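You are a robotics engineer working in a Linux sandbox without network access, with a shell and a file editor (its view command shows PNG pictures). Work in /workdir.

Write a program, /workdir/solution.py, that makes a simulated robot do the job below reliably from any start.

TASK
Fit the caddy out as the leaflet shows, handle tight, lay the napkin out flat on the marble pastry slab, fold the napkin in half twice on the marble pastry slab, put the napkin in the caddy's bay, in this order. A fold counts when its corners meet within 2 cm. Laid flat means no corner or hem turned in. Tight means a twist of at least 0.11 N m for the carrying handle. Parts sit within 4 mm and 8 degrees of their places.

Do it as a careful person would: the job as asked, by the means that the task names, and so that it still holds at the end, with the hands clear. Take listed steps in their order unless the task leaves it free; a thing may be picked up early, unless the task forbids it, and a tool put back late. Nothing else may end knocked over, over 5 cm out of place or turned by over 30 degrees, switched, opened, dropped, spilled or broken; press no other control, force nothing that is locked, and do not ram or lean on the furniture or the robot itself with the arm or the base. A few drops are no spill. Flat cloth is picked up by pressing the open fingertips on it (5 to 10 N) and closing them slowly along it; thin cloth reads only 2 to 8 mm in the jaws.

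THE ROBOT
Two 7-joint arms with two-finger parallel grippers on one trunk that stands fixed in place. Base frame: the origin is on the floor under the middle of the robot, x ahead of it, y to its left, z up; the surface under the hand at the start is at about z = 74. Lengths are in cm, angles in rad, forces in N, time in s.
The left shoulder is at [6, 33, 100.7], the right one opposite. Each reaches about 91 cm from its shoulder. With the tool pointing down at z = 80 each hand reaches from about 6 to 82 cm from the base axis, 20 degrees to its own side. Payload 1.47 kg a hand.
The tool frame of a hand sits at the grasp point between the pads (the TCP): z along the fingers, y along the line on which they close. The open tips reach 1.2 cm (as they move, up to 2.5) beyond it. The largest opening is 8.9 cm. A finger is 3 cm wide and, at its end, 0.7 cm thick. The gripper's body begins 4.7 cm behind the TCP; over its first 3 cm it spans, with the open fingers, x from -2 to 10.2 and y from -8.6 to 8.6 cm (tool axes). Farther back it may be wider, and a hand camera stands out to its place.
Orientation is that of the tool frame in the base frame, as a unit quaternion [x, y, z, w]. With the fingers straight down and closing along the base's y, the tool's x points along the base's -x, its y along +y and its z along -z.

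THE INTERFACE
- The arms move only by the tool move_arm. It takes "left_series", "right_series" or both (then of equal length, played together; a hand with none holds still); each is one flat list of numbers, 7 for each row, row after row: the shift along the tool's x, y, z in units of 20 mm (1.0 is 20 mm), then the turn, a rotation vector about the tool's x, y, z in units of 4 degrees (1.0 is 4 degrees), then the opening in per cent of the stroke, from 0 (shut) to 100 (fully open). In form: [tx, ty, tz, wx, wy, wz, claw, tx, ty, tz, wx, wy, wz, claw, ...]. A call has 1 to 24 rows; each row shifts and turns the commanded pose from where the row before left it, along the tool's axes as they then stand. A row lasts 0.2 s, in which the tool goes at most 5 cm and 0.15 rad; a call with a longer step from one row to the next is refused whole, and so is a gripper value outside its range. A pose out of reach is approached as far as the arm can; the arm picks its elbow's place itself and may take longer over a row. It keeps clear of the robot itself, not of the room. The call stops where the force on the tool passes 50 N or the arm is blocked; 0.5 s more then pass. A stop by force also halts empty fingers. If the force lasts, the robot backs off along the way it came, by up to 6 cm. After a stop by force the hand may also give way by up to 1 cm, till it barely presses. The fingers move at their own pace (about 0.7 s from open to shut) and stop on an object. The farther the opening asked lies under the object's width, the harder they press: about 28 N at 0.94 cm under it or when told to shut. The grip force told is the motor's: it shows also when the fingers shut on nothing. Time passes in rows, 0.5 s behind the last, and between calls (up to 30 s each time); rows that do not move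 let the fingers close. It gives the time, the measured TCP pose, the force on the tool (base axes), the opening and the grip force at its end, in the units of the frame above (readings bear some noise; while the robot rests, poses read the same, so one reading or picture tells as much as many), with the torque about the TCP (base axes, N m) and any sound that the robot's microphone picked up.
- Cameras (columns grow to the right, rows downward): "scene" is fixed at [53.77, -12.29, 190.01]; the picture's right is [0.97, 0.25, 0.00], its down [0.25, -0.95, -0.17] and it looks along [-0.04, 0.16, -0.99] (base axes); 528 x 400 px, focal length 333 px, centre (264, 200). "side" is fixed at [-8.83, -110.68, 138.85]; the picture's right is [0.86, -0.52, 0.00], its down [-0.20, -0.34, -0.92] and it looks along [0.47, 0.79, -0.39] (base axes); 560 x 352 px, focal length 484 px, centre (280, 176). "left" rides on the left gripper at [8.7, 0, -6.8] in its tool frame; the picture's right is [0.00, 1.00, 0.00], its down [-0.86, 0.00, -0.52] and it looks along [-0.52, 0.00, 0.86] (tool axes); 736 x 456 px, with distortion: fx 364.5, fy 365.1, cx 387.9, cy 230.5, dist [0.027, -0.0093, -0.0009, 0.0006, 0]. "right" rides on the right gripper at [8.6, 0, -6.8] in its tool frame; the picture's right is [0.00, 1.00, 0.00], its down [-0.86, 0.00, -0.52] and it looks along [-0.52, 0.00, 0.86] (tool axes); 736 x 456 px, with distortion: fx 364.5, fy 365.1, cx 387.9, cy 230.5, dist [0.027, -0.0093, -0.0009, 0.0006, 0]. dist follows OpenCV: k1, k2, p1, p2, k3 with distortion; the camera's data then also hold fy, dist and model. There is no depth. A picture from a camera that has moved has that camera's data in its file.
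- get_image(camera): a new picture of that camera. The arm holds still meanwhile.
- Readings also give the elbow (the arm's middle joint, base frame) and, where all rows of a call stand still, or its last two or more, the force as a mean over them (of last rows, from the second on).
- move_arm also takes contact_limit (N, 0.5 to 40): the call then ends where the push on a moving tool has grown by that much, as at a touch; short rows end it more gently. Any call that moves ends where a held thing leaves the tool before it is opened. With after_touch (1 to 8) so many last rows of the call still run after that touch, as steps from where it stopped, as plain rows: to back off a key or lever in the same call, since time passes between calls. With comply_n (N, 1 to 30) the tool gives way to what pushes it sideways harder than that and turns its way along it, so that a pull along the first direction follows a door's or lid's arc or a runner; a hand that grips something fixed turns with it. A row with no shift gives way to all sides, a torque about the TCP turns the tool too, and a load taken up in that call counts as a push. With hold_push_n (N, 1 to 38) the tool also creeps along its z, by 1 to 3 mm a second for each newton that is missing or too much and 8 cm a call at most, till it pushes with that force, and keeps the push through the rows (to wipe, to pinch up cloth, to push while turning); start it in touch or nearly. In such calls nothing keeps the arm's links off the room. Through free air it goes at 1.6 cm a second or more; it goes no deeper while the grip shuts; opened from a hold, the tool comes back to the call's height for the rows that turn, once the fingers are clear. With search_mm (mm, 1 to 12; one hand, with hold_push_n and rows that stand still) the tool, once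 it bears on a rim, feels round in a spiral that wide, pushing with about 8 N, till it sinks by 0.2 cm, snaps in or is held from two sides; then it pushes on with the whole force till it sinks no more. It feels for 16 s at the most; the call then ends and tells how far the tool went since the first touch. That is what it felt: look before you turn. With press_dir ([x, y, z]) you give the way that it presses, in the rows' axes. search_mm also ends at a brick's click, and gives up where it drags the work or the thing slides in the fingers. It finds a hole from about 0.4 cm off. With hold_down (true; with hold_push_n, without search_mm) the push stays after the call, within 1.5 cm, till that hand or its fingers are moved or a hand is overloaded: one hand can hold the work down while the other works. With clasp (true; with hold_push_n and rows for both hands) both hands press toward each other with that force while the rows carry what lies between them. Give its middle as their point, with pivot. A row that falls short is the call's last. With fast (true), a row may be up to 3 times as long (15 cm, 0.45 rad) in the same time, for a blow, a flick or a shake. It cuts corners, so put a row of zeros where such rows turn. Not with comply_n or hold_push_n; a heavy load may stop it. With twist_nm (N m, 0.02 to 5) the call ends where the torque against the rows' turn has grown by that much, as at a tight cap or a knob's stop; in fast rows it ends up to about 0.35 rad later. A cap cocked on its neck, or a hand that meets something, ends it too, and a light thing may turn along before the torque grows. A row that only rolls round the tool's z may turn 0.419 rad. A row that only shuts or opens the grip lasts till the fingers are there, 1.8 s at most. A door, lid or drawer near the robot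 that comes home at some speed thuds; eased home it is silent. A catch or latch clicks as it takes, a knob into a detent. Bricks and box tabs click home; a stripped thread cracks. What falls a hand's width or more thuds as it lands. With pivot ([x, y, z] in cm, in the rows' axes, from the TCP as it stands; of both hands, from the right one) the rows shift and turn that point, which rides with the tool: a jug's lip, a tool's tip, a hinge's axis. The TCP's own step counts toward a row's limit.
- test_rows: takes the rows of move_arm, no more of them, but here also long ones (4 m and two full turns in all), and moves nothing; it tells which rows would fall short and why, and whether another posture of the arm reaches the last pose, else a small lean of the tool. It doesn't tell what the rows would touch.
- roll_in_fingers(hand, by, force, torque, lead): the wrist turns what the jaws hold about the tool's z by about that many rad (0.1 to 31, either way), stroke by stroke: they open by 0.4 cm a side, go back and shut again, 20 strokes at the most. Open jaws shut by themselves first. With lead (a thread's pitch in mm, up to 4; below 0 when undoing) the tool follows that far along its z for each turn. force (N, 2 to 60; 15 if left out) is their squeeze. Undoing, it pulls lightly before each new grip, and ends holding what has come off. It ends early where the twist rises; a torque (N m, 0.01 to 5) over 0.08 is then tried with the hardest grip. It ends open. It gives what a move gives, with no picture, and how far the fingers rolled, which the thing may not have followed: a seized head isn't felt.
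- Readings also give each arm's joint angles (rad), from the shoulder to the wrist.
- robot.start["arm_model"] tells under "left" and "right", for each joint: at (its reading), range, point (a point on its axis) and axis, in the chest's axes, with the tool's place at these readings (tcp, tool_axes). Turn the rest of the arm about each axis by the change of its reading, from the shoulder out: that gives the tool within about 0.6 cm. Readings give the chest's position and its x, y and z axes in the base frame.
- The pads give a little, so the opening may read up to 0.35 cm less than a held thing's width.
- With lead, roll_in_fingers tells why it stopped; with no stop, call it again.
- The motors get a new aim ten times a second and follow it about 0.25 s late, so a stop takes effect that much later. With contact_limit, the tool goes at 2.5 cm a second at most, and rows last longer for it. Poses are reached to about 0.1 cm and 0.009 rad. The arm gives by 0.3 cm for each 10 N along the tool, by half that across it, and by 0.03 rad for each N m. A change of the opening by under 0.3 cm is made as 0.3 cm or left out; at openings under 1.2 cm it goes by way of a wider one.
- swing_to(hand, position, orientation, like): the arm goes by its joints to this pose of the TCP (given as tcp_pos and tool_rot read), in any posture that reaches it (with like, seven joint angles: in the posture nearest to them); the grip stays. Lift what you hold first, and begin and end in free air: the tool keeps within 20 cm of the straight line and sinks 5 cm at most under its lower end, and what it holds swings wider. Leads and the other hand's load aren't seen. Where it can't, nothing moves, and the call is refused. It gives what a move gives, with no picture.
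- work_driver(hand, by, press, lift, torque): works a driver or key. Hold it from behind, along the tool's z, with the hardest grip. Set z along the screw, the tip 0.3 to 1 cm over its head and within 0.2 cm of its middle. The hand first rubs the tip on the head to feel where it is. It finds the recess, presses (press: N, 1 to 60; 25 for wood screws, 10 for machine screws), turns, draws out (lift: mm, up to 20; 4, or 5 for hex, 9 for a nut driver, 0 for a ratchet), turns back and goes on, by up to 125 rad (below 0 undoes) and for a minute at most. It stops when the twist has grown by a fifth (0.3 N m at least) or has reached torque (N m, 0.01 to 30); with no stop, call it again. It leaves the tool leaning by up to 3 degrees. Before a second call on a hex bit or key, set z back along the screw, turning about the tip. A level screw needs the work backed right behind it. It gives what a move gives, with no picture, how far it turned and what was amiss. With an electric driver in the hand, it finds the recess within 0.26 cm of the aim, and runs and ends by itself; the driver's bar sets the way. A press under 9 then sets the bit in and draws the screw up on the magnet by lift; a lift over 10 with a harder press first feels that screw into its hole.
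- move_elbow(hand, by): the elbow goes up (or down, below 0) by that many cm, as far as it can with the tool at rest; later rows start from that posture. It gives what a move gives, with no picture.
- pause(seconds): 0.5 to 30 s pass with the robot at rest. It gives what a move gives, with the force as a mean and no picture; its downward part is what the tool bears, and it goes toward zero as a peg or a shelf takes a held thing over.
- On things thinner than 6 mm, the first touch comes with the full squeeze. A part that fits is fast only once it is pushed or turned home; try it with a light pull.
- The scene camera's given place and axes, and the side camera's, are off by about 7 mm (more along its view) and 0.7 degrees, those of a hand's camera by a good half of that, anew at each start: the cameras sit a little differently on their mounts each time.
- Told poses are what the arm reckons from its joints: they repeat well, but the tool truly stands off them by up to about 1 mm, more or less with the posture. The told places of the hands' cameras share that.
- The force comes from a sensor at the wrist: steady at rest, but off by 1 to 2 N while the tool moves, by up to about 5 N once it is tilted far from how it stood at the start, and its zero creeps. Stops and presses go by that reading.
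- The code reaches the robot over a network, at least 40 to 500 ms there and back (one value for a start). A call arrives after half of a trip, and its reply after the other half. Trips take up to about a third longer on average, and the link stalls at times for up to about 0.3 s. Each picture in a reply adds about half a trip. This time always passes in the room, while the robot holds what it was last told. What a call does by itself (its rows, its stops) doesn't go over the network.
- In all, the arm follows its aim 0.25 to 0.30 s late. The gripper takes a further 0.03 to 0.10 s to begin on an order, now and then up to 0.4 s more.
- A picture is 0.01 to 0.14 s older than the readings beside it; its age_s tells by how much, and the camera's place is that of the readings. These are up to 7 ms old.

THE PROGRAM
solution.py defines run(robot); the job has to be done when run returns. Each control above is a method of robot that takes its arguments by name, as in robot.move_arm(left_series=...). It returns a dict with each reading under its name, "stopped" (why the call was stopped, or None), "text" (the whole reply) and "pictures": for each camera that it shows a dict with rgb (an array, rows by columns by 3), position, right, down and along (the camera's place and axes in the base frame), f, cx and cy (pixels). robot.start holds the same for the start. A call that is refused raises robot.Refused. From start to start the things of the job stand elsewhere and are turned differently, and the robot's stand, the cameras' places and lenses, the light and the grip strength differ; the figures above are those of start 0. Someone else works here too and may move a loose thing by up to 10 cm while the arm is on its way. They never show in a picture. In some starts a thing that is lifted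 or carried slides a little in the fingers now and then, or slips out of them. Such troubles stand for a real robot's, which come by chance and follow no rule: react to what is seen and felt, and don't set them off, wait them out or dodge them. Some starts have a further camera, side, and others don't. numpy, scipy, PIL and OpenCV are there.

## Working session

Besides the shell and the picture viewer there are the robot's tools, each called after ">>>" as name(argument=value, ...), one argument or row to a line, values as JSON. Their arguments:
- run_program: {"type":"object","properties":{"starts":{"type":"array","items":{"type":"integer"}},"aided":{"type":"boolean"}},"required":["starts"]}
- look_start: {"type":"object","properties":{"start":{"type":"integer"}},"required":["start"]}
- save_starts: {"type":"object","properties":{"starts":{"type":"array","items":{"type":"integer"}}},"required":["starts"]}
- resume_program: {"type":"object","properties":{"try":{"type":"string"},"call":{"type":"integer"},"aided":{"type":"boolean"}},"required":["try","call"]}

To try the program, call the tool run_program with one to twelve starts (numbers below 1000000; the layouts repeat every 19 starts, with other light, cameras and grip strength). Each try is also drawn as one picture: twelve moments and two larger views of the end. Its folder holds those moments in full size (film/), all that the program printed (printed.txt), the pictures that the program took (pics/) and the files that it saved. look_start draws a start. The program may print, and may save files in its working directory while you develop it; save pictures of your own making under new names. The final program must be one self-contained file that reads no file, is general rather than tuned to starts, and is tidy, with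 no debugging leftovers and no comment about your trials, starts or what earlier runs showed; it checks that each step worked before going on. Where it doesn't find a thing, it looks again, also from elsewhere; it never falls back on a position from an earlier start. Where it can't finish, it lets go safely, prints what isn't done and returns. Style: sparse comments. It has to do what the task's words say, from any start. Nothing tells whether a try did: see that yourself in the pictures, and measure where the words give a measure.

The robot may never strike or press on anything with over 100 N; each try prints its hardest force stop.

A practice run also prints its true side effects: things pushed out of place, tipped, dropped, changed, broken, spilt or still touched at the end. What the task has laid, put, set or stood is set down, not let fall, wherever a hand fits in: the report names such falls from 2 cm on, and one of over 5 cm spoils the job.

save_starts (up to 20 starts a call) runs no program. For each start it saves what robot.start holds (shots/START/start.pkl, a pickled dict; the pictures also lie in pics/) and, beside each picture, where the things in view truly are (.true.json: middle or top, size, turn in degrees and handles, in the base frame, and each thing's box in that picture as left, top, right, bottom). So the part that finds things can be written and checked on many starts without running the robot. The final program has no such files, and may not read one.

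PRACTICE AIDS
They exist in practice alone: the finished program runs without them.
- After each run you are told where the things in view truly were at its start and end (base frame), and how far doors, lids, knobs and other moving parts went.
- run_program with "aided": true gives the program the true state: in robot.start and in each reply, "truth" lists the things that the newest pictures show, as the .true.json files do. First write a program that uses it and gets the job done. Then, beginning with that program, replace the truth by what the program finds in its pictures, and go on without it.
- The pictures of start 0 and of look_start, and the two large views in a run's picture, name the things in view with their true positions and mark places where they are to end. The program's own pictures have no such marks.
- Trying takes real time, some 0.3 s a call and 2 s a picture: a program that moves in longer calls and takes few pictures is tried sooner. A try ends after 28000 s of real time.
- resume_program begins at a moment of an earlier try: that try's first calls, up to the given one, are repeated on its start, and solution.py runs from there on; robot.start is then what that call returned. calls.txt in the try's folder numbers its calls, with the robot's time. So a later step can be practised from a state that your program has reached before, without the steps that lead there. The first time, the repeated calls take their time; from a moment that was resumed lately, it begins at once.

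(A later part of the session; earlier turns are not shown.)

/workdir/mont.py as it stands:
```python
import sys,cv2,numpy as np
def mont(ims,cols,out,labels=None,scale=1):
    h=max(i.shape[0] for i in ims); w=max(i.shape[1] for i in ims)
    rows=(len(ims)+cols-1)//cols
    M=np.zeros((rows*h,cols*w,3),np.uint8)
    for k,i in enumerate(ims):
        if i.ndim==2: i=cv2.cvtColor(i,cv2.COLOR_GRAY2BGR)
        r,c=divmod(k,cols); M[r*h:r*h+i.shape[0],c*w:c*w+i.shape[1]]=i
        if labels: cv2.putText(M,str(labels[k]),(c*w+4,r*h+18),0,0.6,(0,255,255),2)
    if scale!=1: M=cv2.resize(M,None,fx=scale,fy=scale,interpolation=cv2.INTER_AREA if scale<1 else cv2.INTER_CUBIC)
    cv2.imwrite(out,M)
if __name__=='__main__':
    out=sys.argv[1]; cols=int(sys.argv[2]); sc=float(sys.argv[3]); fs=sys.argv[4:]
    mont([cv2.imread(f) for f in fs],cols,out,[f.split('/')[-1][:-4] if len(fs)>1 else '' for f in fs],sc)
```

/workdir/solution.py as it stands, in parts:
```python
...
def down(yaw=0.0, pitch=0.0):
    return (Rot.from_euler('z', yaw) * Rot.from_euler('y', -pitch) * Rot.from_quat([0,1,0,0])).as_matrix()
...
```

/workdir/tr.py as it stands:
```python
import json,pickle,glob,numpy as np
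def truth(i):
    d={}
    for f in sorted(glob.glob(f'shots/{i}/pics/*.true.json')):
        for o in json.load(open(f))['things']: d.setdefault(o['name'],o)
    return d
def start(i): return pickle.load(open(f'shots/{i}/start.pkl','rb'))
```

```bash
cd /workdir; grep -E "^(touch|   rest|above|pinch)" runs/003_start20/printed.txt; grep -A22 pinch runs/003_start20/printed.txt | grep -vE "^left|chest|joint|elbow" | cut -c1-300; ls runs/003_start20/pics/*.png; python3 -c "
from mont import *
import glob
fs=sorted(glob.glob('runs/003_start20/pics/*.png'))[-8:]
mont([cv2.imread(f) for f in fs],2,'v/a.png',[f[-14:] for f in fs],1)
"
```

```text
touch 100 6.9 [39.97, -24.93, 75.23] [0.2, -0.2, 0.9] 8.87 0.5 stopped in row 13 (right hand): the force on the tool changed by as much as was asked; the commanded pose now lies on the row's line, as far along as the tool got real 13.8
   rest 8.0 [40.03, -25.0, 75.25] [0.0, -0.1, 0.3] 8.87 0.1 None real 16.1
touch 80 13.5 [39.95, -25.01, 75.83] [0.2, 0.0, 1.1] 7.13 0.2 stopped in row 10 (right hand): the force on the tool changed by as much as was asked; the commanded pose now lies on the row's line, as far along as the tool got real 26.2
   rest 14.6 [39.95, -25.01, 75.83] [0.7, -0.1, 1.1] 7.13 0.4 None real 28.5
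touch 60 19.8 [40.04, -24.94, 76.25] [-0.3, 0.3, 1.7] 5.31 0.0 stopped in row 10 (right hand): the force on the tool changed by as much as was asked; the commanded pose now lies on the row's line, as far along as the tool got real 37.6
   rest 21.0 [40.04, -24.94, 76.25] [0.3, 0.4, 1.4] 5.31 0.0 None real 39.9
touch 40 25.9 [39.99, -25.0, 76.44] [0.0, -0.1, 0.7] 3.51 0.1 stopped in row 8 (right hand): the force on the tool changed by as much as was asked; the commanded pose now lies on the row's line, as far along as the tool got real 48.2
   rest 27.1 [39.99, -25.01, 76.44] [0.1, 0.1, 0.4] 3.51 0.6 None real 50.7
touch 20 31.4 [39.98, -24.94, 76.52] [-0.1, 0.0, 0.5] 1.71 0.0 stopped in row 8 (right hand): the force on the tool changed by as much as was asked; the commanded pose now lies on the row's line, as far along as the tool got real 57.4
   rest 32.5 [39.97, -24.95, 76.52] [0.3, 0.0, 0.5] 1.71 0.1 None real 59.9
touch 0 37.5 [40.08, -24.97, 76.42] [0.2, 0.2, 0.2] 0.0 17.4 stopped in row 9 (right hand): the force on the tool changed by as much as was asked; the commanded pose now lies on the row's line, as far along as the tool got real 67.9
   rest 38.7 [40.06, -24.97, 76.42] [0.2, -0.1, 0.3] 0.0 17.1 None real 69.6
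above 43.3 [74.75, -37.23, 84.09] [0.5, 0.3, 0.2] 4.47 0.0 None real 76.9
above 44.6 [74.71, -37.38, 78.0] [0.4, 0.5, -0.1] 4.47 0.1 None real 81.0
touch 47.0 [74.81, -37.27, 76.69] [0.0, -0.2, 0.5] 4.47 0.3 stopped in row 8 (right hand): the force on the tool changed by as much as was asked; the commanded pose now lies on the row's line, as far along as the tool got real 89.7
pinch 51.1 [75.06, -37.12, 76.74] [-0.2, 1.0, 6.8] 0.2 22.8 None real 114.1
pinch 51.1 [75.06, -37.12, 76.74] [-0.2, 1.0, 6.8] 0.2 22.8 None real 114.1
time_s: 51.1
right_tcp_pos: [75.06, -37.12, 76.74]
right_tool_rot: [-0.003, 0.988, 0.0, 0.157]
right_ft_force: [-0.2, 1.0, 6.8]
right_mean force: [-0.17, 1.23, 6.61]
right_wrist_torque: [0.0, 0.05, -0.02]
right_gripper_width: 0.2
right_grip_force: 22.8
runs/003_start20/pics/000_left.png
runs/003_start20/pics/000_right.png
runs/003_start20/pics/000_scene.png
runs/003_start20/pics/000_side.png
runs/003_start20/pics/003_right.png
runs/003_start20/pics/009_right.png
runs/003_start20/pics/015_right.png
runs/003_start20/pics/021_right.png
runs/003_start20/pics/027_right.png
runs/003_start20/pics/033_right.png
runs/003_start20/pics/040_right.png
runs/003_start20/pics/045_right.png
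runs/003_start20/pics/047_right.png
runs/003_start20/pics/051_right.png
runs/003_start20/pics/052_side.png
runs/003_start20/pics/055_left.png
runs/003_start20/pics/064_right.png
runs/003_start20/pics/065_scene.png
```

View /workdir/v/a.png

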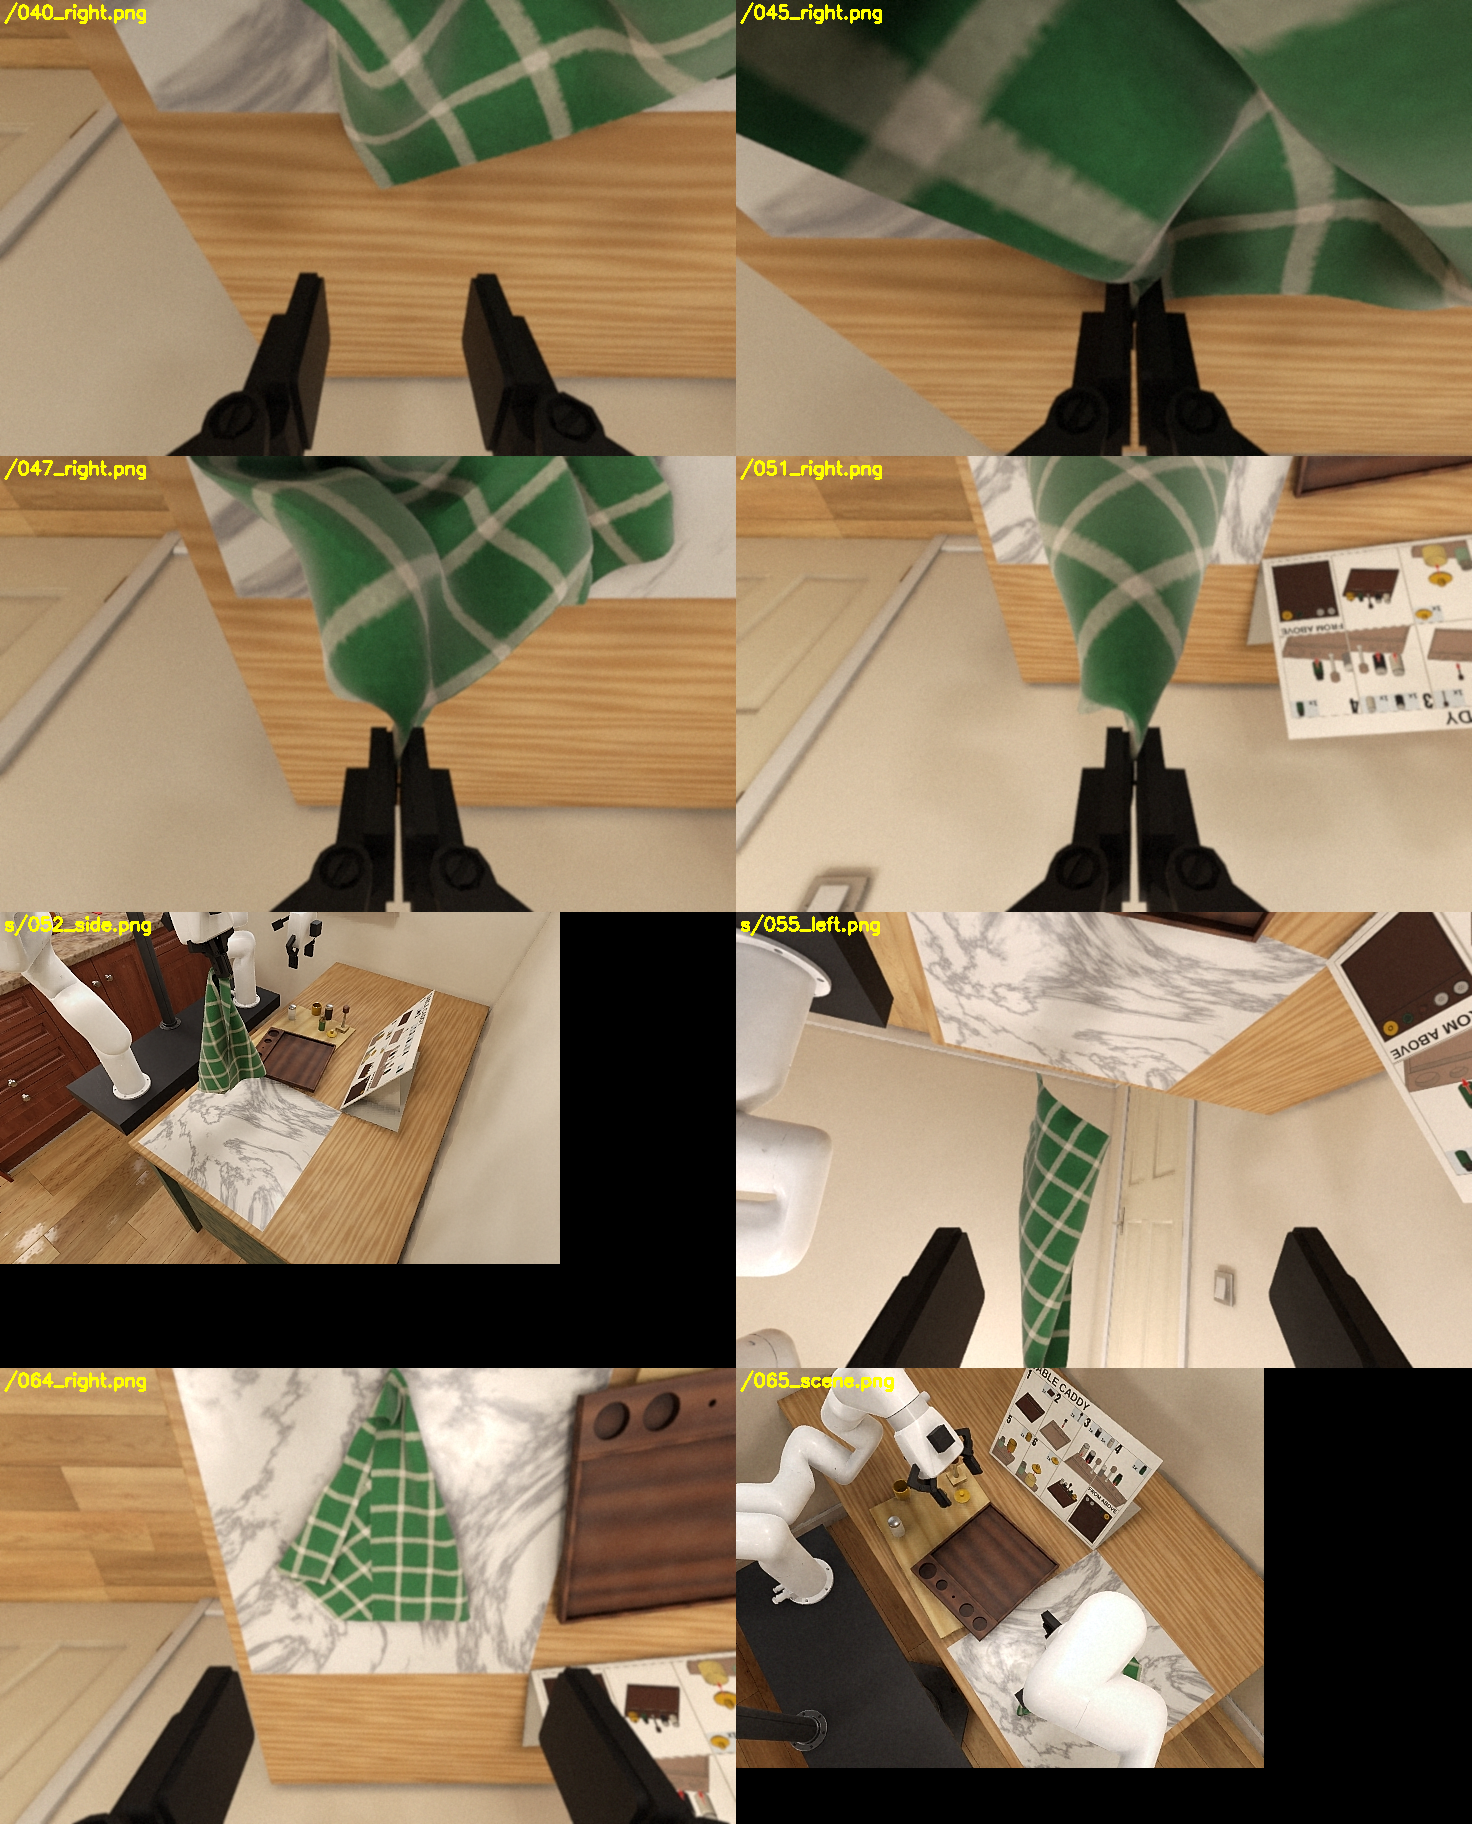

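```bash
mkdir -p /workdir/src; cd /workdir
cat > src/core.py <<'E'
"""Fits out the table caddy, then lays out, folds and stows the napkin."""
import itertools
import math

import cv2
import numpy as np
from scipy import ndimage
from scipy.optimize import least_squares
from scipy.spatial.transform import Rotation

HANDS = ("left", "right")
UP = np.array([0.0, 0.0, 1.0])
STROKE = 8.9
NADIR_LEAN = 0.545


class Failed(Exception):
    pass


# ---------------------------------------------------------------- geometry

def unit(v):
    return np.asarray(v, float) / (np.linalg.norm(v) + 1e-12)


def norm(v):
    return float(np.linalg.norm(v))


def wrap(angle):
    return (angle + np.pi) % (2 * np.pi) - np.pi


def ray(angle):
    return np.array([math.cos(angle), math.sin(angle)])


def bearing(v):
    return math.atan2(v[1], v[0])


def across(v):
    return np.array([-v[1], v[0]])


def at(xy, z):
    return np.array([xy[0], xy[1], z], float)


def turn(rotvec):
    return Rotation.from_rotvec(rotvec).as_matrix()


def rotvec(matrix):
    return Rotation.from_matrix(matrix).as_rotvec()


def tool(heading, lean=0.0, toward=None):
    """Tool axes with the camera's side at `heading` and the fingers leaning toward `toward`."""
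    c, s = ray(heading)
    upright = np.array([[c, s, 0], [s, -c, 0], [0, 0, -1.0]])
    way = ray(heading if toward is None else toward)
    return turn(-lean * at(across(way), 0)) @ upright


def split(axes):
    """Tool axes as (swing away from straight down, heading)."""
    normal = np.cross(-UP, axes[:, 2])
    swing = unit(normal) * math.atan2(norm(normal), -axes[2, 2])
    return swing, bearing(turn(-swing) @ axes[:, 0])


def tip_length(width):
    return float(np.interp(width, [0, 1.7, 3.5, 5.3, 7.1, 8.9], [2.45, 2.52, 2.44, 2.25, 1.83, 1.22]))


# ---------------------------------------------------------------- pictures

class View:
    """A picture with the place of its camera."""

    def __init__(self, picture, hand=None, pose=None, width=None):
        self.rgb = np.asarray(picture["rgb"])
        self.hand, self.pose, self.width = hand, pose, width
        axes = np.array([picture["right"], picture["down"], picture["along"]], float).T
        self.told = (np.array(picture["position"], float), Rotation.from_matrix(axes).as_matrix())
        self.origin, self.axes = self.told
        self.focal = np.array([picture["f"], picture.get("fy", picture["f"])], float)
        self.centre = np.array([picture["cx"], picture["cy"]], float)
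        self.dist = np.array(picture.get("dist", np.zeros(5)), float)
        self.size = np.array(self.rgb.shape[1::-1])
        self.clear = self._clear_of_fingers()

    def correct(self, mount):
        origin, axes = self.told
        self.origin, self.axes = origin + axes @ mount[:3], axes @ turn(mount[3:])
        return self

    def _distort(self, x, y):
        k1, k2, p1, p2, k3 = self.dist
        r2 = np.minimum(x * x + y * y, 2.5)
        gain = 1 + r2 * (k1 + r2 * (k2 + r2 * k3))
        return (x * gain + 2 * p1 * x * y + p2 * (r2 + 2 * x * x),
                y * gain + p1 * (r2 + 2 * y * y) + 2 * p2 * x * y)

    def project(self, points):
        local = (np.asarray(points, float) - self.origin) @ self.axes
        depth = np.maximum(local[..., 2], 1e-3)
        x, y = self._distort(local[..., 0] / depth, local[..., 1] / depth)
        return np.stack([x, y], -1) * self.focal + self.centre

    def local_rays(self, pixels):
        seen = (np.asarray(pixels, float) - self.centre) / self.focal
        ideal = seen.copy()
        for _ in range(5):
            ideal += seen - np.stack(self._distort(ideal[..., 0], ideal[..., 1]), -1)
        return np.concatenate([ideal, np.ones_like(ideal[..., :1])], -1)

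    def on_plane(self, pixels, z):
        rays = self.local_rays(pixels) @ self.axes.T
        return self.origin + rays * ((z - self.origin[2]) / np.minimum(rays[..., 2], -1e-3))[..., None]

    def _clear_of_fingers(self):
        clear = np.ones(self.rgb.shape[:2], np.uint8)
        if self.pose is None:
            return clear
        position, axes = self.pose
        half, tip = self.width / 2, tip_length(self.width) + 0.5
        for side in (-1, 1):
            corners = [(x, side * y, z) for x in (-2.0, 2.0)
                       for y, z in ((half - 0.4, tip), (half + 1.2, tip), (half - 0.4, -4.7),
                                    (half + 2.4, tip - 4.2), (half + 4.4, -4.7))]
            outline = self.project(position + np.array(corners) @ axes.T)
            cv2.fillConvexPoly(clear, cv2.convexHull(outline.round().astype(np.int32)), 0)
        return clear

    def sample(self, image, points, border=0):
        pixels = self.project(points).astype(np.float32)
        flat = pixels if pixels.ndim == 3 else pixels.reshape(1, -1, 2)
        values = cv2.remap(image, flat[..., 0], flat[..., 1], cv2.INTER_LINEAR, borderValue=border)
        return values.reshape(pixels.shape[:-1] + image.shape[2:])

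    def sees(self, points):
        return self.sample(self.clear.astype(np.float32), points) > 0.99


class Grid:
    """A level map: rows run along x, columns along y."""

    def __init__(self, centre, half, step, z):
        self.step, self.z = step, z
        self.corner = np.asarray(centre[:2], float) - half
        self.shape = tuple(int(round(n)) + 1 for n in 2 * np.broadcast_to(half, 2) / step)
        self.xy = self.place(np.moveaxis(np.indices(self.shape), 0, -1))
        self.points = np.concatenate([self.xy, np.full(self.shape + (1,), z)], -1)

    def place(self, cells):
        return self.corner + np.asarray(cells, float) * self.step

    def cell(self, xy):
        return (np.asarray(xy, float)[..., :2] - self.corner) / self.step

    def read(self, image, xy):
        cells = np.moveaxis(np.atleast_2d(self.cell(xy)), -1, 0)
        return ndimage.map_coordinates(image.astype(np.float32), cells, order=1)


# ---------------------------------------------------------------- robot

class Rig:
    """The two arms and their cameras, addressed by poses in the base frame."""

    def __init__(self, robot):
        self.robot, self.state = robot, robot.start
        self.grip = {hand: 100.0 for hand in HANDS}
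        self.mount = {name: np.zeros(6) for name in HANDS + ("scene",)}
        chest = np.array(robot.start["chest position"], float)
        model = robot.start["arm_model"]
        self.shoulder = {hand: chest + model[hand]["point"][0] for hand in HANDS}
        self.table = 74.0

    def pose(self, hand):
        return (np.array(self.state[hand + "_tcp_pos"], float),
                Rotation.from_quat(self.state[hand + "_tool_rot"]).as_matrix())

    def width(self, hand):
        return float(self.state[hand + "_gripper_width"])

    def force(self, hand):
        return np.array(self.state.get(hand + "_mean force", self.state[hand + "_ft_force"]), float)

    def outward(self, hand, point):
        return bearing(np.asarray(point)[:2] - self.shoulder[hand][:2])

    def wrist(self, hand, point, heading):
        """About the reading that the last joint would have."""
        return wrap(heading - self.outward(hand, point) + 0.1) - 0.1

    def slack(self, hand, position, axes):
        """How much farther the arm could stretch at this pose."""
        arm = position - 24.7 * axes[:, 2] - self.shoulder[hand]
        along = arm @ axes[:, 2]
        return 64.9 - math.hypot(along, norm(arm - along * axes[:, 2]) - 7.6)

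    def call(self, name, **arguments):
        self.state = getattr(self.robot, name)(**arguments)
        return self.state["stopped"]

    def look(self, camera):
        picture = self.robot.get_image(camera=camera)["pictures"][camera]
        if camera in HANDS:
            view = View(picture, camera, self.pose(camera), self.width(camera))
        else:
            view = View(picture)
        return view.correct(self.mount[camera])

    def leg(self, hand, start, end, step):
        """The poses between two poses, turning the way that the wrist can."""
        (p0, r0), (p1, r1) = start, end
        (swing0, heading0), (swing1, heading1) = split(r0), split(r1)
        spin = wrap(heading1 - heading0)
        out = wrap(self.outward(hand, p1) - self.outward(hand, p0))
        spin += 2 * np.pi * round((self.wrist(hand, p1, heading1) - self.wrist(hand, p0, heading0)
                                   + out - spin) / (2 * np.pi))
        count = max(norm(p1 - p0) / step, math.hypot(spin, norm(swing1 - swing0)) / 0.135, 1)

        def pose_at(t):
            return p0 + t * (p1 - p0), turn(swing0 + t * (swing1 - swing0)) @ tool(heading0 + t * spin)

        return math.ceil(count - 1e-6), pose_at

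    def rows(self, stations, step=4.5):
        """Rows for stations, each a dict of hand: (position, axes[, grip]); None keeps a value."""
        hands = [hand for hand in HANDS if any(hand in station for station in stations)]
        now = {hand: self.pose(hand) for hand in hands}
        rows = {hand: [] for hand in hands}
        for station in stations:
            legs = {}
            for hand in hands:
                position, axes, grip = (tuple(station.get(hand, ())) + (None,) * 3)[:3]
                goal = (now[hand][0] if position is None else np.asarray(position, float),
                        now[hand][1] if axes is None else axes)
                legs[hand] = self.leg(hand, now[hand], goal, station.get("step", step))
                if grip is not None:
                    self.grip[hand] = float(np.clip(grip, 0, 100))
            count = max(max(n for n, _ in legs.values()), station.get("rows", 1))
            for hand in hands:
                for i in range(count):
                    (p0, r0), (p1, r1) = now[hand], legs[hand][1]((i + 1) / count)
                    rows[hand].append([*(r0.T @ (p1 - p0) / 2), *(np.degrees(rotvec(r0.T @ r1)) / 4),
                                       self.grip[hand]])
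                    now[hand] = p1, r1
        return rows

    def play(self, rows, **options):
        total = len(next(iter(rows.values())))
        size = math.ceil(total / math.ceil(total / 24))
        for first in range(0, total, size):
            series = {hand + "_series": [float(v) for row in part[first:first + size] for v in row]
                      for hand, part in rows.items()}
            if self.call("move_arm", **series, **options):
                break
        return self.state["stopped"]

    def move(self, stations, step=4.5, **options):
        return self.play(self.rows(stations, step), **options)

    def go(self, hand, *stops, step=4.5, **options):
        return self.move([{hand: stop} for stop in stops], step, **options)

    def camera_over(self, hand, xy, height, heading=None, lean=NADIR_LEAN):
        """The pose at which the hand's camera has `xy` in the clear part of its picture."""
        heading = self.outward(hand, xy) if heading is None else heading
        axes = tool(heading, lean)
        sight = axes @ unit([-0.40, 0, 0.92])
        origin = at(xy, self.table) + sight * height / sight[2]
        return origin - axes @ np.array([8.7, 0, -6.8]), axes
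E
sed -i 's/        return wrap(heading - self.outward(hand, point) + 0.1) - 0.1/        return wrap(heading - self.outward(hand, point) + 0.35) - 0.35/' src/core.py
cat > build.sh <<'E'
#!/bin/bash
cd /workdir; : > solution.py
for f in "$@"; do cat src/$f.py >> solution.py; printf '\n\n' >> solution.py; done
python3 - <<'P'
s=open('/workdir/solution.py').read().rstrip()+'\n'
open('/workdir/solution.py','w').write(s); compile(s,'solution.py','exec')
P
E
chmod +x build.sh
python3 - <<'E'
import sys; sys.path.insert(0,'src')
from core import *
from tr import *
class R: pass
for i in range(19):
    r=R(); r.start=start(i); g=Rig(r)
    print(i,[(round(wrap(split(g.pose(h)[1])[1]-g.outward(h,g.pose(h)[0])),2), r.start[h+'_joint angles'][6]) for h in HANDS])
E
```

```text
0 [(-2.92, -2.457), (2.53, -2.461)]
1 [(-2.7, -2.656), (2.8, -2.435)]
2 [(-2.96, -2.683), (2.51, -2.445)]
3 [(-2.71, -2.662), (2.94, -2.382)]
4 [(-2.52, -2.487), (2.91, -2.314)]
5 [(2.27, 2.335), (2.6, -2.599)]
6 [(-2.95, -2.307), (2.65, -2.616)]
7 [(-2.86, -2.738), (2.68, -2.576)]
8 [(-2.81, -2.716), (2.68, -2.571)]
9 [(-2.73, -2.674), (2.69, -2.477)]
10 [(-2.54, -2.419), (2.84, -2.419)]
11 [(-2.78, -2.7), (2.72, -2.429)]
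12 [(3.04, -2.683), (2.6, -2.606)]
13 [(-2.67, -2.44), (2.49, -2.461)]
14 [(-3.06, 2.871), (2.41, -2.414)]
15 [(-2.7, -2.658), (2.78, -2.424)]
16 [(-2.75, -2.688), (3.03, -2.81)]
17 [(1.84, 1.838), (2.48, -2.463)]
18 [(-2.81, -2.506), (2.66, -2.604)]
```

```bash
cd /workdir; python3 - <<'E'
s=open('src/core.py').read()
s=s.replace('''        self.table = 74.0

''','''        self.sense = {hand: -np.sign(np.dot(model[hand]["axis"][6], model[hand]["tool_axes"][2]))
                      for hand in HANDS}
        self.table = 74.0

''')
a=s.index('    def wrist(self'); b=s.index('    def slack')
s=s[:a]+'''    def wrist(self, hand):
        """How far the camera's side is turned from pointing away from the shoulder."""
        position, axes = self.pose(hand)
        joint = self.sense[hand] * self.state[hand + "_joint angles"][6]
        return joint + wrap(split(axes)[1] - self.outward(hand, position) - joint)

'''+s[b:]
a=s.index('    def leg(self'); b=s.index('    def rows')
s=s[:a]+'''    def leg(self, hand, start, end, wrist, step):
        """The poses between two poses, turning the way that the wrist can."""
        (p0, r0), (p1, r1) = start, end
        (swing0, heading0), (swing1, heading1) = split(r0), split(r1)
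        spin = wrap(heading1 - heading0)
        after = wrist + spin - wrap(self.outward(hand, p1) - self.outward(hand, p0))
        if abs(after) > max(np.pi, abs(wrist)) and abs(spin) > 0.15:
            spin, after = spin - math.copysign(2 * np.pi, after), after - math.copysign(2 * np.pi, after)
        count = max(norm(p1 - p0) / step, math.hypot(spin, norm(swing1 - swing0)) / 0.135, 1)

        def pose_at(t):
            return p0 + t * (p1 - p0), turn(swing0 + t * (swing1 - swing0)) @ tool(heading0 + t * spin)

        return math.ceil(count - 1e-6), pose_at, after

'''+s[b:]
s=s.replace('''        rows = {hand: [] for hand in hands}
''','''        wrist = {hand: self.wrist(hand) for hand in hands}
        rows = {hand: [] for hand in hands}
''')
s=s.replace('''                legs[hand] = self.leg(hand, now[hand], goal, station.get("step", step))
''','''                *legs[hand], wrist[hand] = self.leg(hand, now[hand], goal, wrist[hand], station.get("step", step))
''')
s=s.replace("math.hypot(spin, norm(swing1 - swing0)) / 0.135","turning / 0.145").replace('''        count = max(norm(p1 - p0) / step,''','''        tilt = norm(swing1 - swing0)
        turning = math.hypot(spin, tilt) + 0.3 * min(abs(spin), tilt)
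        count = max(norm(p1 - p0) / step,''')
open('src/core.py','w').write(s)
E
cat > src/dbg.py <<'E'
import pickle, time
T0 = time.time()
def log(rig, *a):
    print('[%.0f/%.0f]' % (rig.state['time_s'], time.time() - T0), *[np.round(x, 2).tolist() if isinstance(x, (np.ndarray, float, np.floating)) else x for x in a])
TRUTH = {}
_look = Rig.look
NPIC = [0]
def look(self, camera):
    reply = self.robot.get_image(camera=camera)
    picture = reply["pictures"][camera]
    for o in reply.get('truth') or []: TRUTH[o['name']] = o
    args = (camera, self.pose(camera), self.width(camera)) if camera in HANDS else ()
    NPIC[0] += 1
    pic = dict(picture); pic['rgb'] = cv2.imencode('.png', np.asarray(pic['rgb']))[1]
    pickle.dump(dict(picture=pic, args=args, mount=self.mount[camera], table=self.table, truth=reply.get('truth'), time=self.state['time_s']), open('view_%03d_%s.pkl' % (NPIC[0], camera), 'wb'))
    return View(picture, *args).correct(self.mount[camera])
Rig.look = look
_call = Rig.call
def call(self, name, **kw):
    r = _call(self, name, **kw)
    for line in self.state['text'].split('\n'):
        if 'out of reach' in line or 'sound' in line or 'clear of' in line or ('stop' in line and 'as was asked' not in line): log(self, '  !', line[:200])
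    return r
Rig.call = call
E
cat > src/exp1.py <<'E'
def pinch(rig, hand, xy, axes, width=45):
    rig.go(hand, (at(xy, 86) , axes, width), (at(xy, 78), axes))
    rig.go(hand, (at(xy, 74), axes), step=0.5, contact_limit=3)
    rig.play({hand: [[0] * 6 + [g] for g in list(np.linspace(width, 0, 7)) + [0, 0]]}, hold_push_n=6)
    rig.grip[hand] = 0
    log(rig, 'pinch', hand, rig.pose(hand)[0], rig.width(hand))

def nap(rig, tag):
    n = TRUTH['napkin']; log(rig, tag, n['own_corners'], n['lies_open'], n['top_z'])
    return np.array(n['own_corners'])

def run(robot):
    rig = Rig(robot); h = 'right'
    for o in robot.start['truth']: TRUTH[o['name']] = o
    slab = np.array(TRUTH['marble pastry slab']['top'][:2]); c = np.array(TRUTH['napkin']['centre'][:2])
    rig.move([{h: rig.camera_over(h, c, 40), 'left': rig.camera_over('left', slab + [-5, 12], 50)}]); log(rig, 'over')
    rig.look(h); rig.look('left'); own = nap(rig, 'heap')
    k = int(np.argmax(own[:, 0] + 0.3 * own[:, 1])); d = unit(own[k, :2] - c); xy = own[k, :2] - 2.0 * d
    lean = next(l for l in np.arange(0, 1, 0.1) if rig.slack(h, at(xy, 77), tool(bearing(d), l, rig.outward(h, xy))) > 2)
    log(rig, 'corner', k, xy, lean)
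    rig.go('left', (at([35, 25], 110), tool(-0.3, 0.3)))
    pinch(rig, h, xy, tool(bearing(d), lean, rig.outward(h, xy)))
    for rep in range(2):
        a = at(slab + [16, 10], 121); e = at(slab + [-18, -14], 78)
        hd = bearing(a - e)
        rig.go(h, (rig.pose(h)[0] * [1, 1, 0] + [-6, 0, 105], None), (a, tool(hd, 0.6)))
        rig.call('pause', seconds=1.0); rig.look('scene'); nap(rig, 'hang')
        rig.go(h, (e, tool(hd)), step=3)
        rig.go('left', rig.camera_over('left', slab + [3, 3], 42)); rig.look('left'); own = nap(rig, 'kite')
        rig.look(h)
        if rep == 0: rig.go('left', (at([35, 25], 110), tool(-0.3, 0.3)))
    log(rig, 'end')
E
./build.sh core dbg exp1
```

```text
(no output)
```

>>> run_program(
  starts=[2,3,4,6,10,12],
  aided=true,
)

```text
start 2: the program ran to its end; ended at 53 s after 22 calls; force stops 0; side effects: supper napkin is still touched; picture: runs/004_start2/film.png
truly, at the start (base frame, cm): table caddy middle [38.6, 17.5, 75.9], turned -87.0 degrees; salt shaker middle [24.8, 35.7, 78.3], turned 18.0 degrees; pepper shaker middle [26.4, 41.9, 78.3], turned -87.0 degrees; toothpick holder middle [34.2, 35.3, 78.1], turned -87.0 degrees; mustard pot middle [36.2, 44.1, 77.1], turned 36.0 degrees; mustard pot lid middle [49.3, 35.9, 76.3], turned -53.0 degrees; carrying handle middle [47.9, 42.6, 81.1], turned -87.0 degrees; napkin middle [60.8, -27.5, 75.7], its own corners [[59.4, -35.6, 74.1], [52.7, -26.3, 74.2], [69.6, -19.2, 74.1], [72.1, -32.3, 74.1]], 26% lying open; marble pastry slab top [44.5, -19.5, 74.0], turned 90.0 degrees; caddy's bay top [35.7, 17.3, 75.6], turned -87.0 degrees; small maple board middle [38.2, 25.0, 74.5], turned -87.0 degrees; handle block middle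 [47.9, 42.6, 75.8], turned -87.0 degrees; caddy leaflet middle [73.3, 16.3, 87.3], turned -105.0 degrees
truly, at the end (base frame, cm): table caddy middle [38.6, 17.5, 75.9], turned -87.0 degrees; salt shaker middle [24.8, 35.7, 78.3], turned 18.0 degrees; pepper shaker middle [26.4, 41.9, 78.3], turned -87.0 degrees; toothpick holder middle [34.2, 35.3, 78.1], turned -87.0 degrees; mustard pot middle [36.2, 44.1, 77.1], turned 36.0 degrees; mustard pot lid middle [49.3, 35.9, 76.3], turned -53.0 degrees; carrying handle middle [47.9, 42.6, 81.1], turned -87.0 degrees; napkin middle [37.0, -28.5, 74.9], its own corners [[51.9, -24.0, 74.1], [52.1, -21.2, 75.1], [38.0, -28.7, 75.8], [33.3, -25.4, 74.5]], 32% lying open; marble pastry slab top [44.5, -19.5, 74.0], turned 90.0 degrees; caddy's bay top [35.7, 17.3, 75.6], turned -87.0 degrees
[5/7] over
[5/11] heap [[59.4, -35.6, 74.1], [52.7, -26.3, 74.2], [69.6, -19.2, 74.1], [72.1, -32.3, 74.1]] 0.26 80.2
[5/11] corner 2 [68.15, -20.57] 0.0
[20/74] pinch right [68.35, -20.58, 76.75] 0.83
[25/104] hang [[62.9, -14.5, 84.5], [61.5, -6.5, 84.6], [62.7, -12.3, 109.1], [68.1, -7.9, 107.6]] 0.12 120.8
[33/151] kite [[53.3, -22.6, 74.1], [51.1, -20.2, 75.3], [37.9, -29.0, 76.6], [32.6, -24.5, 74.6]] 0.32 77.2
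[44/199] hang [[62.5, -14.8, 84.8], [62.4, -6.3, 84.4], [61.9, -13.1, 109.3], [66.5, -9.7, 107.5]] 0.11 121.1
[52/245] kite [[51.9, -24.0, 74.1], [52.1, -21.2, 75.1], [38.0, -28.7, 75.8], [33.3, -25.4, 74.5]] 0.32 77.4
[52/247] end

start 3: the program ran to its end; ended at 54 s after 22 calls; force stops 0; side effects: supper napkin is still touched; picture: runs/004_start3/film.png
truly, at the start (base frame, cm): table caddy middle [44.6, 7.5, 75.9], turned -173.0 degrees; salt shaker middle [35.9, 26.7, 78.3], turned -89.0 degrees; pepper shaker middle [37.4, 34.9, 78.3], turned -154.0 degrees; toothpick holder middle [43.4, 26.8, 78.1], turned -89.0 degrees; mustard pot middle [46.6, 35.6, 77.1], turned -142.0 degrees; mustard pot lid middle [51.4, 27.4, 76.3], turned -89.0 degrees; carrying handle middle [57.3, 33.7, 81.1], turned -89.0 degrees; napkin middle [66.4, -34.7, 75.9], its own corners [[65.9, -43.1, 74.1], [58.6, -34.5, 74.2], [72.8, -24.7, 74.1], [80.9, -35.9, 74.1]], 26% lying open; marble pastry slab top [54.5, -29.5, 74.0], turned 90.0 degrees; caddy's bay top [44.2, 10.4, 75.6], turned -173.0 degrees; small maple board middle [47.1, 16.4, 74.5], turned -89.0 degrees; handle block middle [57.3, 33.7, 75.8], turned -89.0 degrees
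truly, at the end (base frame, cm): table caddy middle [44.6, 7.5, 75.9], turned -173.0 degrees; salt shaker middle [35.9, 26.7, 78.3], turned -89.0 degrees; pepper shaker middle [37.4, 34.9, 78.3], turned -154.0 degrees; toothpick holder middle [43.4, 26.8, 78.1], turned -89.0 degrees; mustard pot middle [46.6, 35.6, 77.1], turned -142.0 degrees; mustard pot lid middle [51.4, 27.4, 76.3], turned -89.0 degrees; carrying handle middle [57.3, 33.7, 81.1], turned -89.0 degrees; napkin middle [50.2, -35.5, 74.9], its own corners [[50.6, -32.1, 74.2], [66.2, -28.5, 74.1], [56.7, -27.4, 74.1], [37.8, -43.9, 75.5]], 37% lying open; marble pastry slab top [54.5, -29.5, 74.0], turned 90.0 degrees; caddy's bay top [44.2, 10.4, 75.6], turned -173.0 degrees
[5/8] over
[5/12] heap [[65.9, -43.1, 74.1], [58.6, -34.5, 74.2], [72.8, -24.7, 74.1], [80.9, -35.9, 74.1]] 0.26 80.0
[5/12] corner 3 [78.91, -35.74] 0.2
[22/66] pinch right [79.12, -35.8, 76.99] 0.19
[27/101] hang [[68.8, -20.4, 90.1], [67.9, -25.1, 76.0], [71.8, -18.1, 87.4], [73.8, -18.7, 118.5]] 0.16 118.6
[36/145] kite [[50.5, -31.7, 74.1], [65.6, -28.7, 74.1], [56.7, -28.2, 74.1], [37.7, -43.9, 75.5]] 0.38 77.5
[46/191] hang [[71.0, -19.1, 91.3], [67.4, -26.5, 78.2], [70.9, -21.6, 87.8], [73.6, -18.7, 119.1]] 0.15 119.1
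[53/230] kite [[50.6, -32.1, 74.2], [66.2, -28.5, 74.1], [56.7, -27.4, 74.1], [37.8, -43.9, 75.5]] 0.37 77.7
[53/232] end

start 4: the program ran to its end; ended at 50 s after 22 calls; force stops 0; side effects: supper napkin is still touched; picture: runs/004_start4/film.png
truly, at the start (base frame, cm): table caddy middle [51.3, 6.5, 75.9], turned 1.0 degrees; salt shaker middle [36.4, 23.4, 78.3], turned 92.0 degrees; pepper shaker middle [34.2, 33.6, 78.3], turned 35.0 degrees; toothpick holder middle [48.7, 25.4, 78.1], turned 178.0 degrees; mustard pot middle [46.4, 34.9, 77.1], turned -83.0 degrees; mustard pot lid middle [59.8, 28.1, 76.3], turned 64.0 degrees; carrying handle middle [58.9, 36.2, 81.1], turned -83.0 degrees; napkin middle [68.9, -39.2, 75.9], its own corners [[66.8, -46.8, 74.1], [61.5, -36.4, 74.1], [77.5, -31.9, 74.1], [82.6, -45.1, 74.1]], 27% lying open; marble pastry slab top [54.5, -29.5, 74.0], turned 90.0 degrees; caddy's bay top [51.4, 3.6, 75.6], turned 1.0 degrees; small maple board middle [50.6, 17.8, 74.5], turned -83.0 degrees
truly, at the end (base frame, cm): table caddy middle [51.3, 6.5, 75.9], turned 1.0 degrees; salt shaker middle [36.4, 23.4, 78.3], turned 92.0 degrees; pepper shaker middle [34.2, 33.6, 78.3], turned 35.0 degrees; toothpick holder middle [48.7, 25.4, 78.1], turned 178.0 degrees; mustard pot middle [46.4, 34.9, 77.1], turned -83.0 degrees; mustard pot lid middle [59.8, 28.1, 76.3], turned 64.0 degrees; carrying handle middle [58.9, 36.2, 81.1], turned -83.0 degrees; napkin middle [47.9, -35.1, 74.7], its own corners [[55.3, -34.7, 74.1], [65.0, -23.8, 74.9], [54.5, -26.0, 74.1], [37.3, -43.3, 74.7]], 53% lying open; marble pastry slab top [54.5, -29.5, 74.0], turned 90.0 degrees; caddy's bay top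 [51.4, 3.6, 75.6], turned 1.0 degrees
[6/8] over
[6/11] heap [[66.8, -46.8, 74.1], [61.5, -36.4, 74.1], [77.5, -31.9, 74.1], [82.6, -45.1, 74.1]] 0.27 80.8
[6/11] corner 3 [80.76, -44.31] 0.3
[17/43] pinch right [81.07, -44.23, 76.85] 0.21
[22/73] hang [[70.1, -17.9, 90.5], [66.1, -24.9, 77.2], [69.3, -22.0, 87.7], [73.0, -18.6, 117.5]] 0.16 118.8
[31/124] kite [[59.3, -38.2, 75.3], [64.8, -25.9, 75.0], [55.2, -26.0, 74.1], [37.2, -43.6, 75.3]] 0.5 77.2
[41/174] hang [[69.5, -18.9, 91.3], [67.2, -22.4, 77.3], [70.4, -22.9, 88.2], [72.9, -18.9, 118.5]] 0.15 119.5
[50/218] kite [[55.3, -34.7, 74.1], [65.0, -23.8, 74.9], [54.5, -26.0, 74.1], [37.3, -43.4, 74.8]] 0.53 77.4
[50/220] end

start 6: the program ran to its end; ended at 50 s after 22 calls; force stops 0; side effects: supper napkin is still touched; picture: runs/004_start6/film.png
truly, at the start (base frame, cm): table caddy middle [39.5, 20.5, 75.9], turned -86.0 degrees; salt shaker middle [25.7, 38.1, 78.3], turned 51.0 degrees; pepper shaker middle [26.6, 52.4, 75.7], turned -176.0 degrees; toothpick holder middle [34.7, 38.2, 78.1], turned -86.0 degrees; mustard pot middle [38.2, 46.3, 77.1], turned -132.0 degrees; mustard pot lid middle [49.2, 38.1, 76.3], turned 11.0 degrees; carrying handle middle [48.2, 45.9, 81.1], turned -86.0 degrees; napkin middle [59.1, -28.3, 75.9], its own corners [[54.6, -34.2, 74.1], [52.8, -23.2, 74.2], [69.7, -22.3, 74.1], [70.1, -37.4, 74.1]], 26% lying open; marble pastry slab top [44.5, -19.5, 74.0], turned 90.0 degrees; caddy's bay top [36.6, 20.3, 75.6], turned -86.0 degrees; small maple board middle [39.0, 28.0, 74.5], turned -86.0 degrees; handle block middle [48.2, 45.9, 75.8], turned -86.0 degrees; caddy leaflet middle [70.1, 19.2, 87.3], turned -93.0 degrees
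truly, at the end (base frame, cm): table caddy middle [39.5, 20.5, 75.9], turned -86.0 degrees; salt shaker middle [25.7, 38.1, 78.3], turned 51.0 degrees; pepper shaker middle [26.6, 52.4, 75.7], turned -176.0 degrees; toothpick holder middle [34.7, 38.2, 78.1], turned -86.0 degrees; mustard pot middle [38.2, 46.3, 77.1], turned -132.0 degrees; mustard pot lid middle [49.2, 38.1, 76.3], turned 11.0 degrees; carrying handle middle [48.2, 45.9, 81.1], turned -86.0 degrees; napkin middle [31.7, -28.3, 74.8], its own corners [[47.0, -20.7, 74.2], [43.5, -20.0, 74.2], [30.5, -33.1, 74.8], [28.6, -25.9, 77.4]], 27% lying open; marble pastry slab top [44.5, -19.5, 74.0], turned 90.0 degrees; caddy's bay top [36.6, 20.3, 75.6], turned -86.0 degrees
[5/8] over
[5/12] heap [[54.6, -34.2, 74.1], [52.8, -23.2, 74.2], [69.7, -22.3, 74.1], [70.1, -37.4, 74.1]] 0.26 80.4
[5/12] corner 2 [67.96, -23.29] 0.0
[18/56] pinch right [68.15, -23.39, 76.71] 0.44
[23/92] hang [[56.7, -14.4, 86.4], [59.1, -7.5, 89.5], [66.3, -6.8, 116.7], [68.7, -7.2, 107.2]] 0.11 121.1
[30/142] kite [[45.3, -20.9, 74.1], [43.8, -21.4, 74.3], [30.6, -33.1, 75.1], [29.0, -26.7, 78.1]] 0.24 78.6
[41/198] hang [[57.5, -13.8, 86.4], [58.1, -7.0, 89.4], [66.5, -6.7, 118.1], [68.7, -8.0, 107.5]] 0.1 121.3
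[50/243] kite [[47.0, -20.7, 74.2], [43.5, -20.0, 74.2], [30.5, -33.1, 74.8], [28.6, -25.9, 77.4]] 0.27 78.5
[50/247] end

start 10: the program ran to its end; ended at 51 s after 22 calls; force stops 0; side effects: none; picture: runs/004_start10/film.png
truly, at the start (base frame, cm): table caddy middle [44.9, 5.1, 75.9], turned 20.0 degrees; salt shaker middle [31.3, 25.6, 78.3], turned -162.0 degrees; pepper shaker middle [57.3, 27.7, 78.3], turned -134.0 degrees; toothpick holder middle [41.1, 28.5, 78.1], turned -86.0 degrees; mustard pot middle [32.0, 35.7, 77.1], turned 109.0 degrees; mustard pot lid middle [49.0, 29.6, 76.3], turned -86.0 degrees; carrying handle middle [54.6, 36.3, 81.1], turned -86.0 degrees; napkin middle [57.7, -35.4, 76.2], its own corners [[54.6, -42.1, 74.1], [51.0, -31.8, 74.1], [68.0, -31.4, 74.1], [69.6, -43.5, 74.1]], 27% lying open; marble pastry slab top [49.5, -29.5, 74.0], turned 90.0 degrees; caddy's bay top [45.9, 2.3, 75.6], turned 20.0 degrees; small maple board middle [45.4, 18.3, 74.5], turned -86.0 degrees; handle block middle [54.6, 36.3, 75.8], turned -86.0 degrees
truly, at the end (base frame, cm): table caddy middle [44.9, 5.1, 75.9], turned 20.0 degrees; salt shaker middle [31.3, 25.6, 78.3], turned -162.0 degrees; pepper shaker middle [57.3, 27.7, 78.3], turned -134.0 degrees; toothpick holder middle [41.1, 28.5, 78.1], turned -86.0 degrees; mustard pot middle [32.0, 35.7, 77.1], turned 109.0 degrees; mustard pot lid middle [49.0, 29.6, 76.3], turned -86.0 degrees; carrying handle middle [54.6, 36.3, 81.1], turned -86.0 degrees; napkin middle [57.9, -35.2, 76.0], its own corners [[54.6, -42.1, 74.1], [51.0, -31.8, 74.1], [68.5, -31.9, 74.1], [69.6, -44.4, 74.1]], 27% lying open; marble pastry slab top [49.5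, -29.5, 74.0], turned 90.0 degrees; caddy's bay top [45.9, 2.3, 75.6], turned 20.0 degrees
[6/7] over
[6/11] heap [[54.6, -42.1, 74.1], [51.0, -31.8, 74.1], [68.0, -31.4, 74.1], [69.6, -43.5, 74.1]] 0.27 81.0
[6/11] corner 2 [66.14, -32.12] 0.0
[22/81] pinch right [66.32, -32.01, 76.77] 0.66
[24/90]   ! stopped in row 4 (right hand): the held thing left the tool; the commanded pose is now the measured one
[25/95] hang [[54.6, -42.1, 74.1], [51.0, -31.8, 74.1], [68.5, -31.9, 74.1], [69.6, -44.4, 74.1]] 0.27 80.7
[32/108] kite [[54.6, -42.1, 74.1], [51.0, -31.8, 74.1], [68.5, -31.9, 74.1], [69.6, -44.4, 74.1]] 0.27 80.7
[42/123] hang [[54.6, -42.1, 74.1], [51.0, -31.8, 74.1], [68.5, -31.9, 74.1], [69.6, -44.4, 74.1]] 0.27 80.7
[51/140] kite [[54.6, -42.1, 74.1], [51.0, -31.8, 74.1], [68.5, -31.9, 74.1], [69.6, -44.4, 74.1]] 0.27 80.7
[51/141] end

start 12: the program ran to its end; ended at 45 s after 22 calls; force stops 0; side effects: supper napkin is still touched; picture: runs/004_start12/film.png
truly, at the start (base frame, cm): table caddy middle [40.6, 22.9, 75.9], turned -80.0 degrees; salt shaker middle [41.0, 47.6, 78.3], turned 129.0 degrees; pepper shaker middle [24.9, 47.6, 78.3], turned -71.0 degrees; toothpick holder middle [35.7, 40.3, 78.1], turned 139.0 degrees; mustard pot middle [34.4, 47.2, 77.1], turned -80.0 degrees; mustard pot lid middle [41.9, 41.8, 76.3], turned -80.0 degrees; carrying handle middle [46.8, 49.0, 81.1], turned -80.0 degrees; napkin middle [61.8, -22.1, 75.9], its own corners [[59.6, -30.0, 74.1], [53.8, -21.3, 74.1], [71.2, -15.5, 74.1], [76.1, -23.8, 74.1]], 26% lying open; marble pastry slab top [44.5, -14.5, 74.0], turned 90.0 degrees; caddy's bay top [37.8, 22.4, 75.6], turned -80.0 degrees; small maple board middle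 [39.3, 30.2, 74.5], turned -80.0 degrees; handle block middle [46.8, 49.0, 75.8], turned -80.0 degrees; caddy leaflet middle [74.6, 29.6, 87.3], turned -76.0 degrees
truly, at the end (base frame, cm): table caddy middle [40.6, 22.9, 75.9], turned -80.0 degrees; salt shaker middle [41.0, 47.6, 78.3], turned 129.0 degrees; pepper shaker middle [24.9, 47.6, 78.3], turned -71.0 degrees; toothpick holder middle [35.7, 40.3, 78.1], turned 139.0 degrees; mustard pot middle [34.4, 47.2, 77.1], turned -80.0 degrees; mustard pot lid middle [41.9, 41.8, 76.3], turned -80.0 degrees; carrying handle middle [46.8, 49.0, 81.1], turned -80.0 degrees; napkin middle [38.8, -18.0, 74.7], its own corners [[46.3, -15.3, 74.1], [53.5, -8.9, 74.1], [47.4, -11.3, 74.2], [28.4, -27.6, 75.2]], 47% lying open; marble pastry slab top [44.5, -14.5, 74.0], turned 90.0 degrees; caddy's bay top [37.8, 22.4, 75.6], turned -80.0 degrees
[5/8] over
[5/11] heap [[59.6, -30.0, 74.1], [53.8, -21.3, 74.1], [71.2, -15.5, 74.1], [76.1, -23.8, 74.1]] 0.26 80.2
[5/11] corner 3 [74.11, -23.56] 0.0
[15/41] pinch right [74.32, -23.62, 76.71] 0.2
[21/69] hang [[60.4, -3.5, 91.5], [56.2, -9.5, 77.4], [61.5, -6.8, 88.0], [64.0, -3.0, 118.7]] 0.15 119.2
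[28/110] kite [[47.7, -18.3, 74.1], [53.7, -10.1, 74.1], [48.2, -11.8, 74.1], [28.0, -27.9, 75.5]] 0.47 77.1
[37/153] hang [[60.2, -1.5, 91.5], [55.9, -7.2, 77.9], [62.0, -6.0, 88.1], [63.7, -2.8, 119.1]] 0.14 119.4
[45/191] kite [[46.3, -15.3, 74.1], [53.5, -8.9, 74.1], [47.4, -11.3, 74.2], [28.4, -27.6, 75.2]] 0.47 76.8
[45/193] end
```

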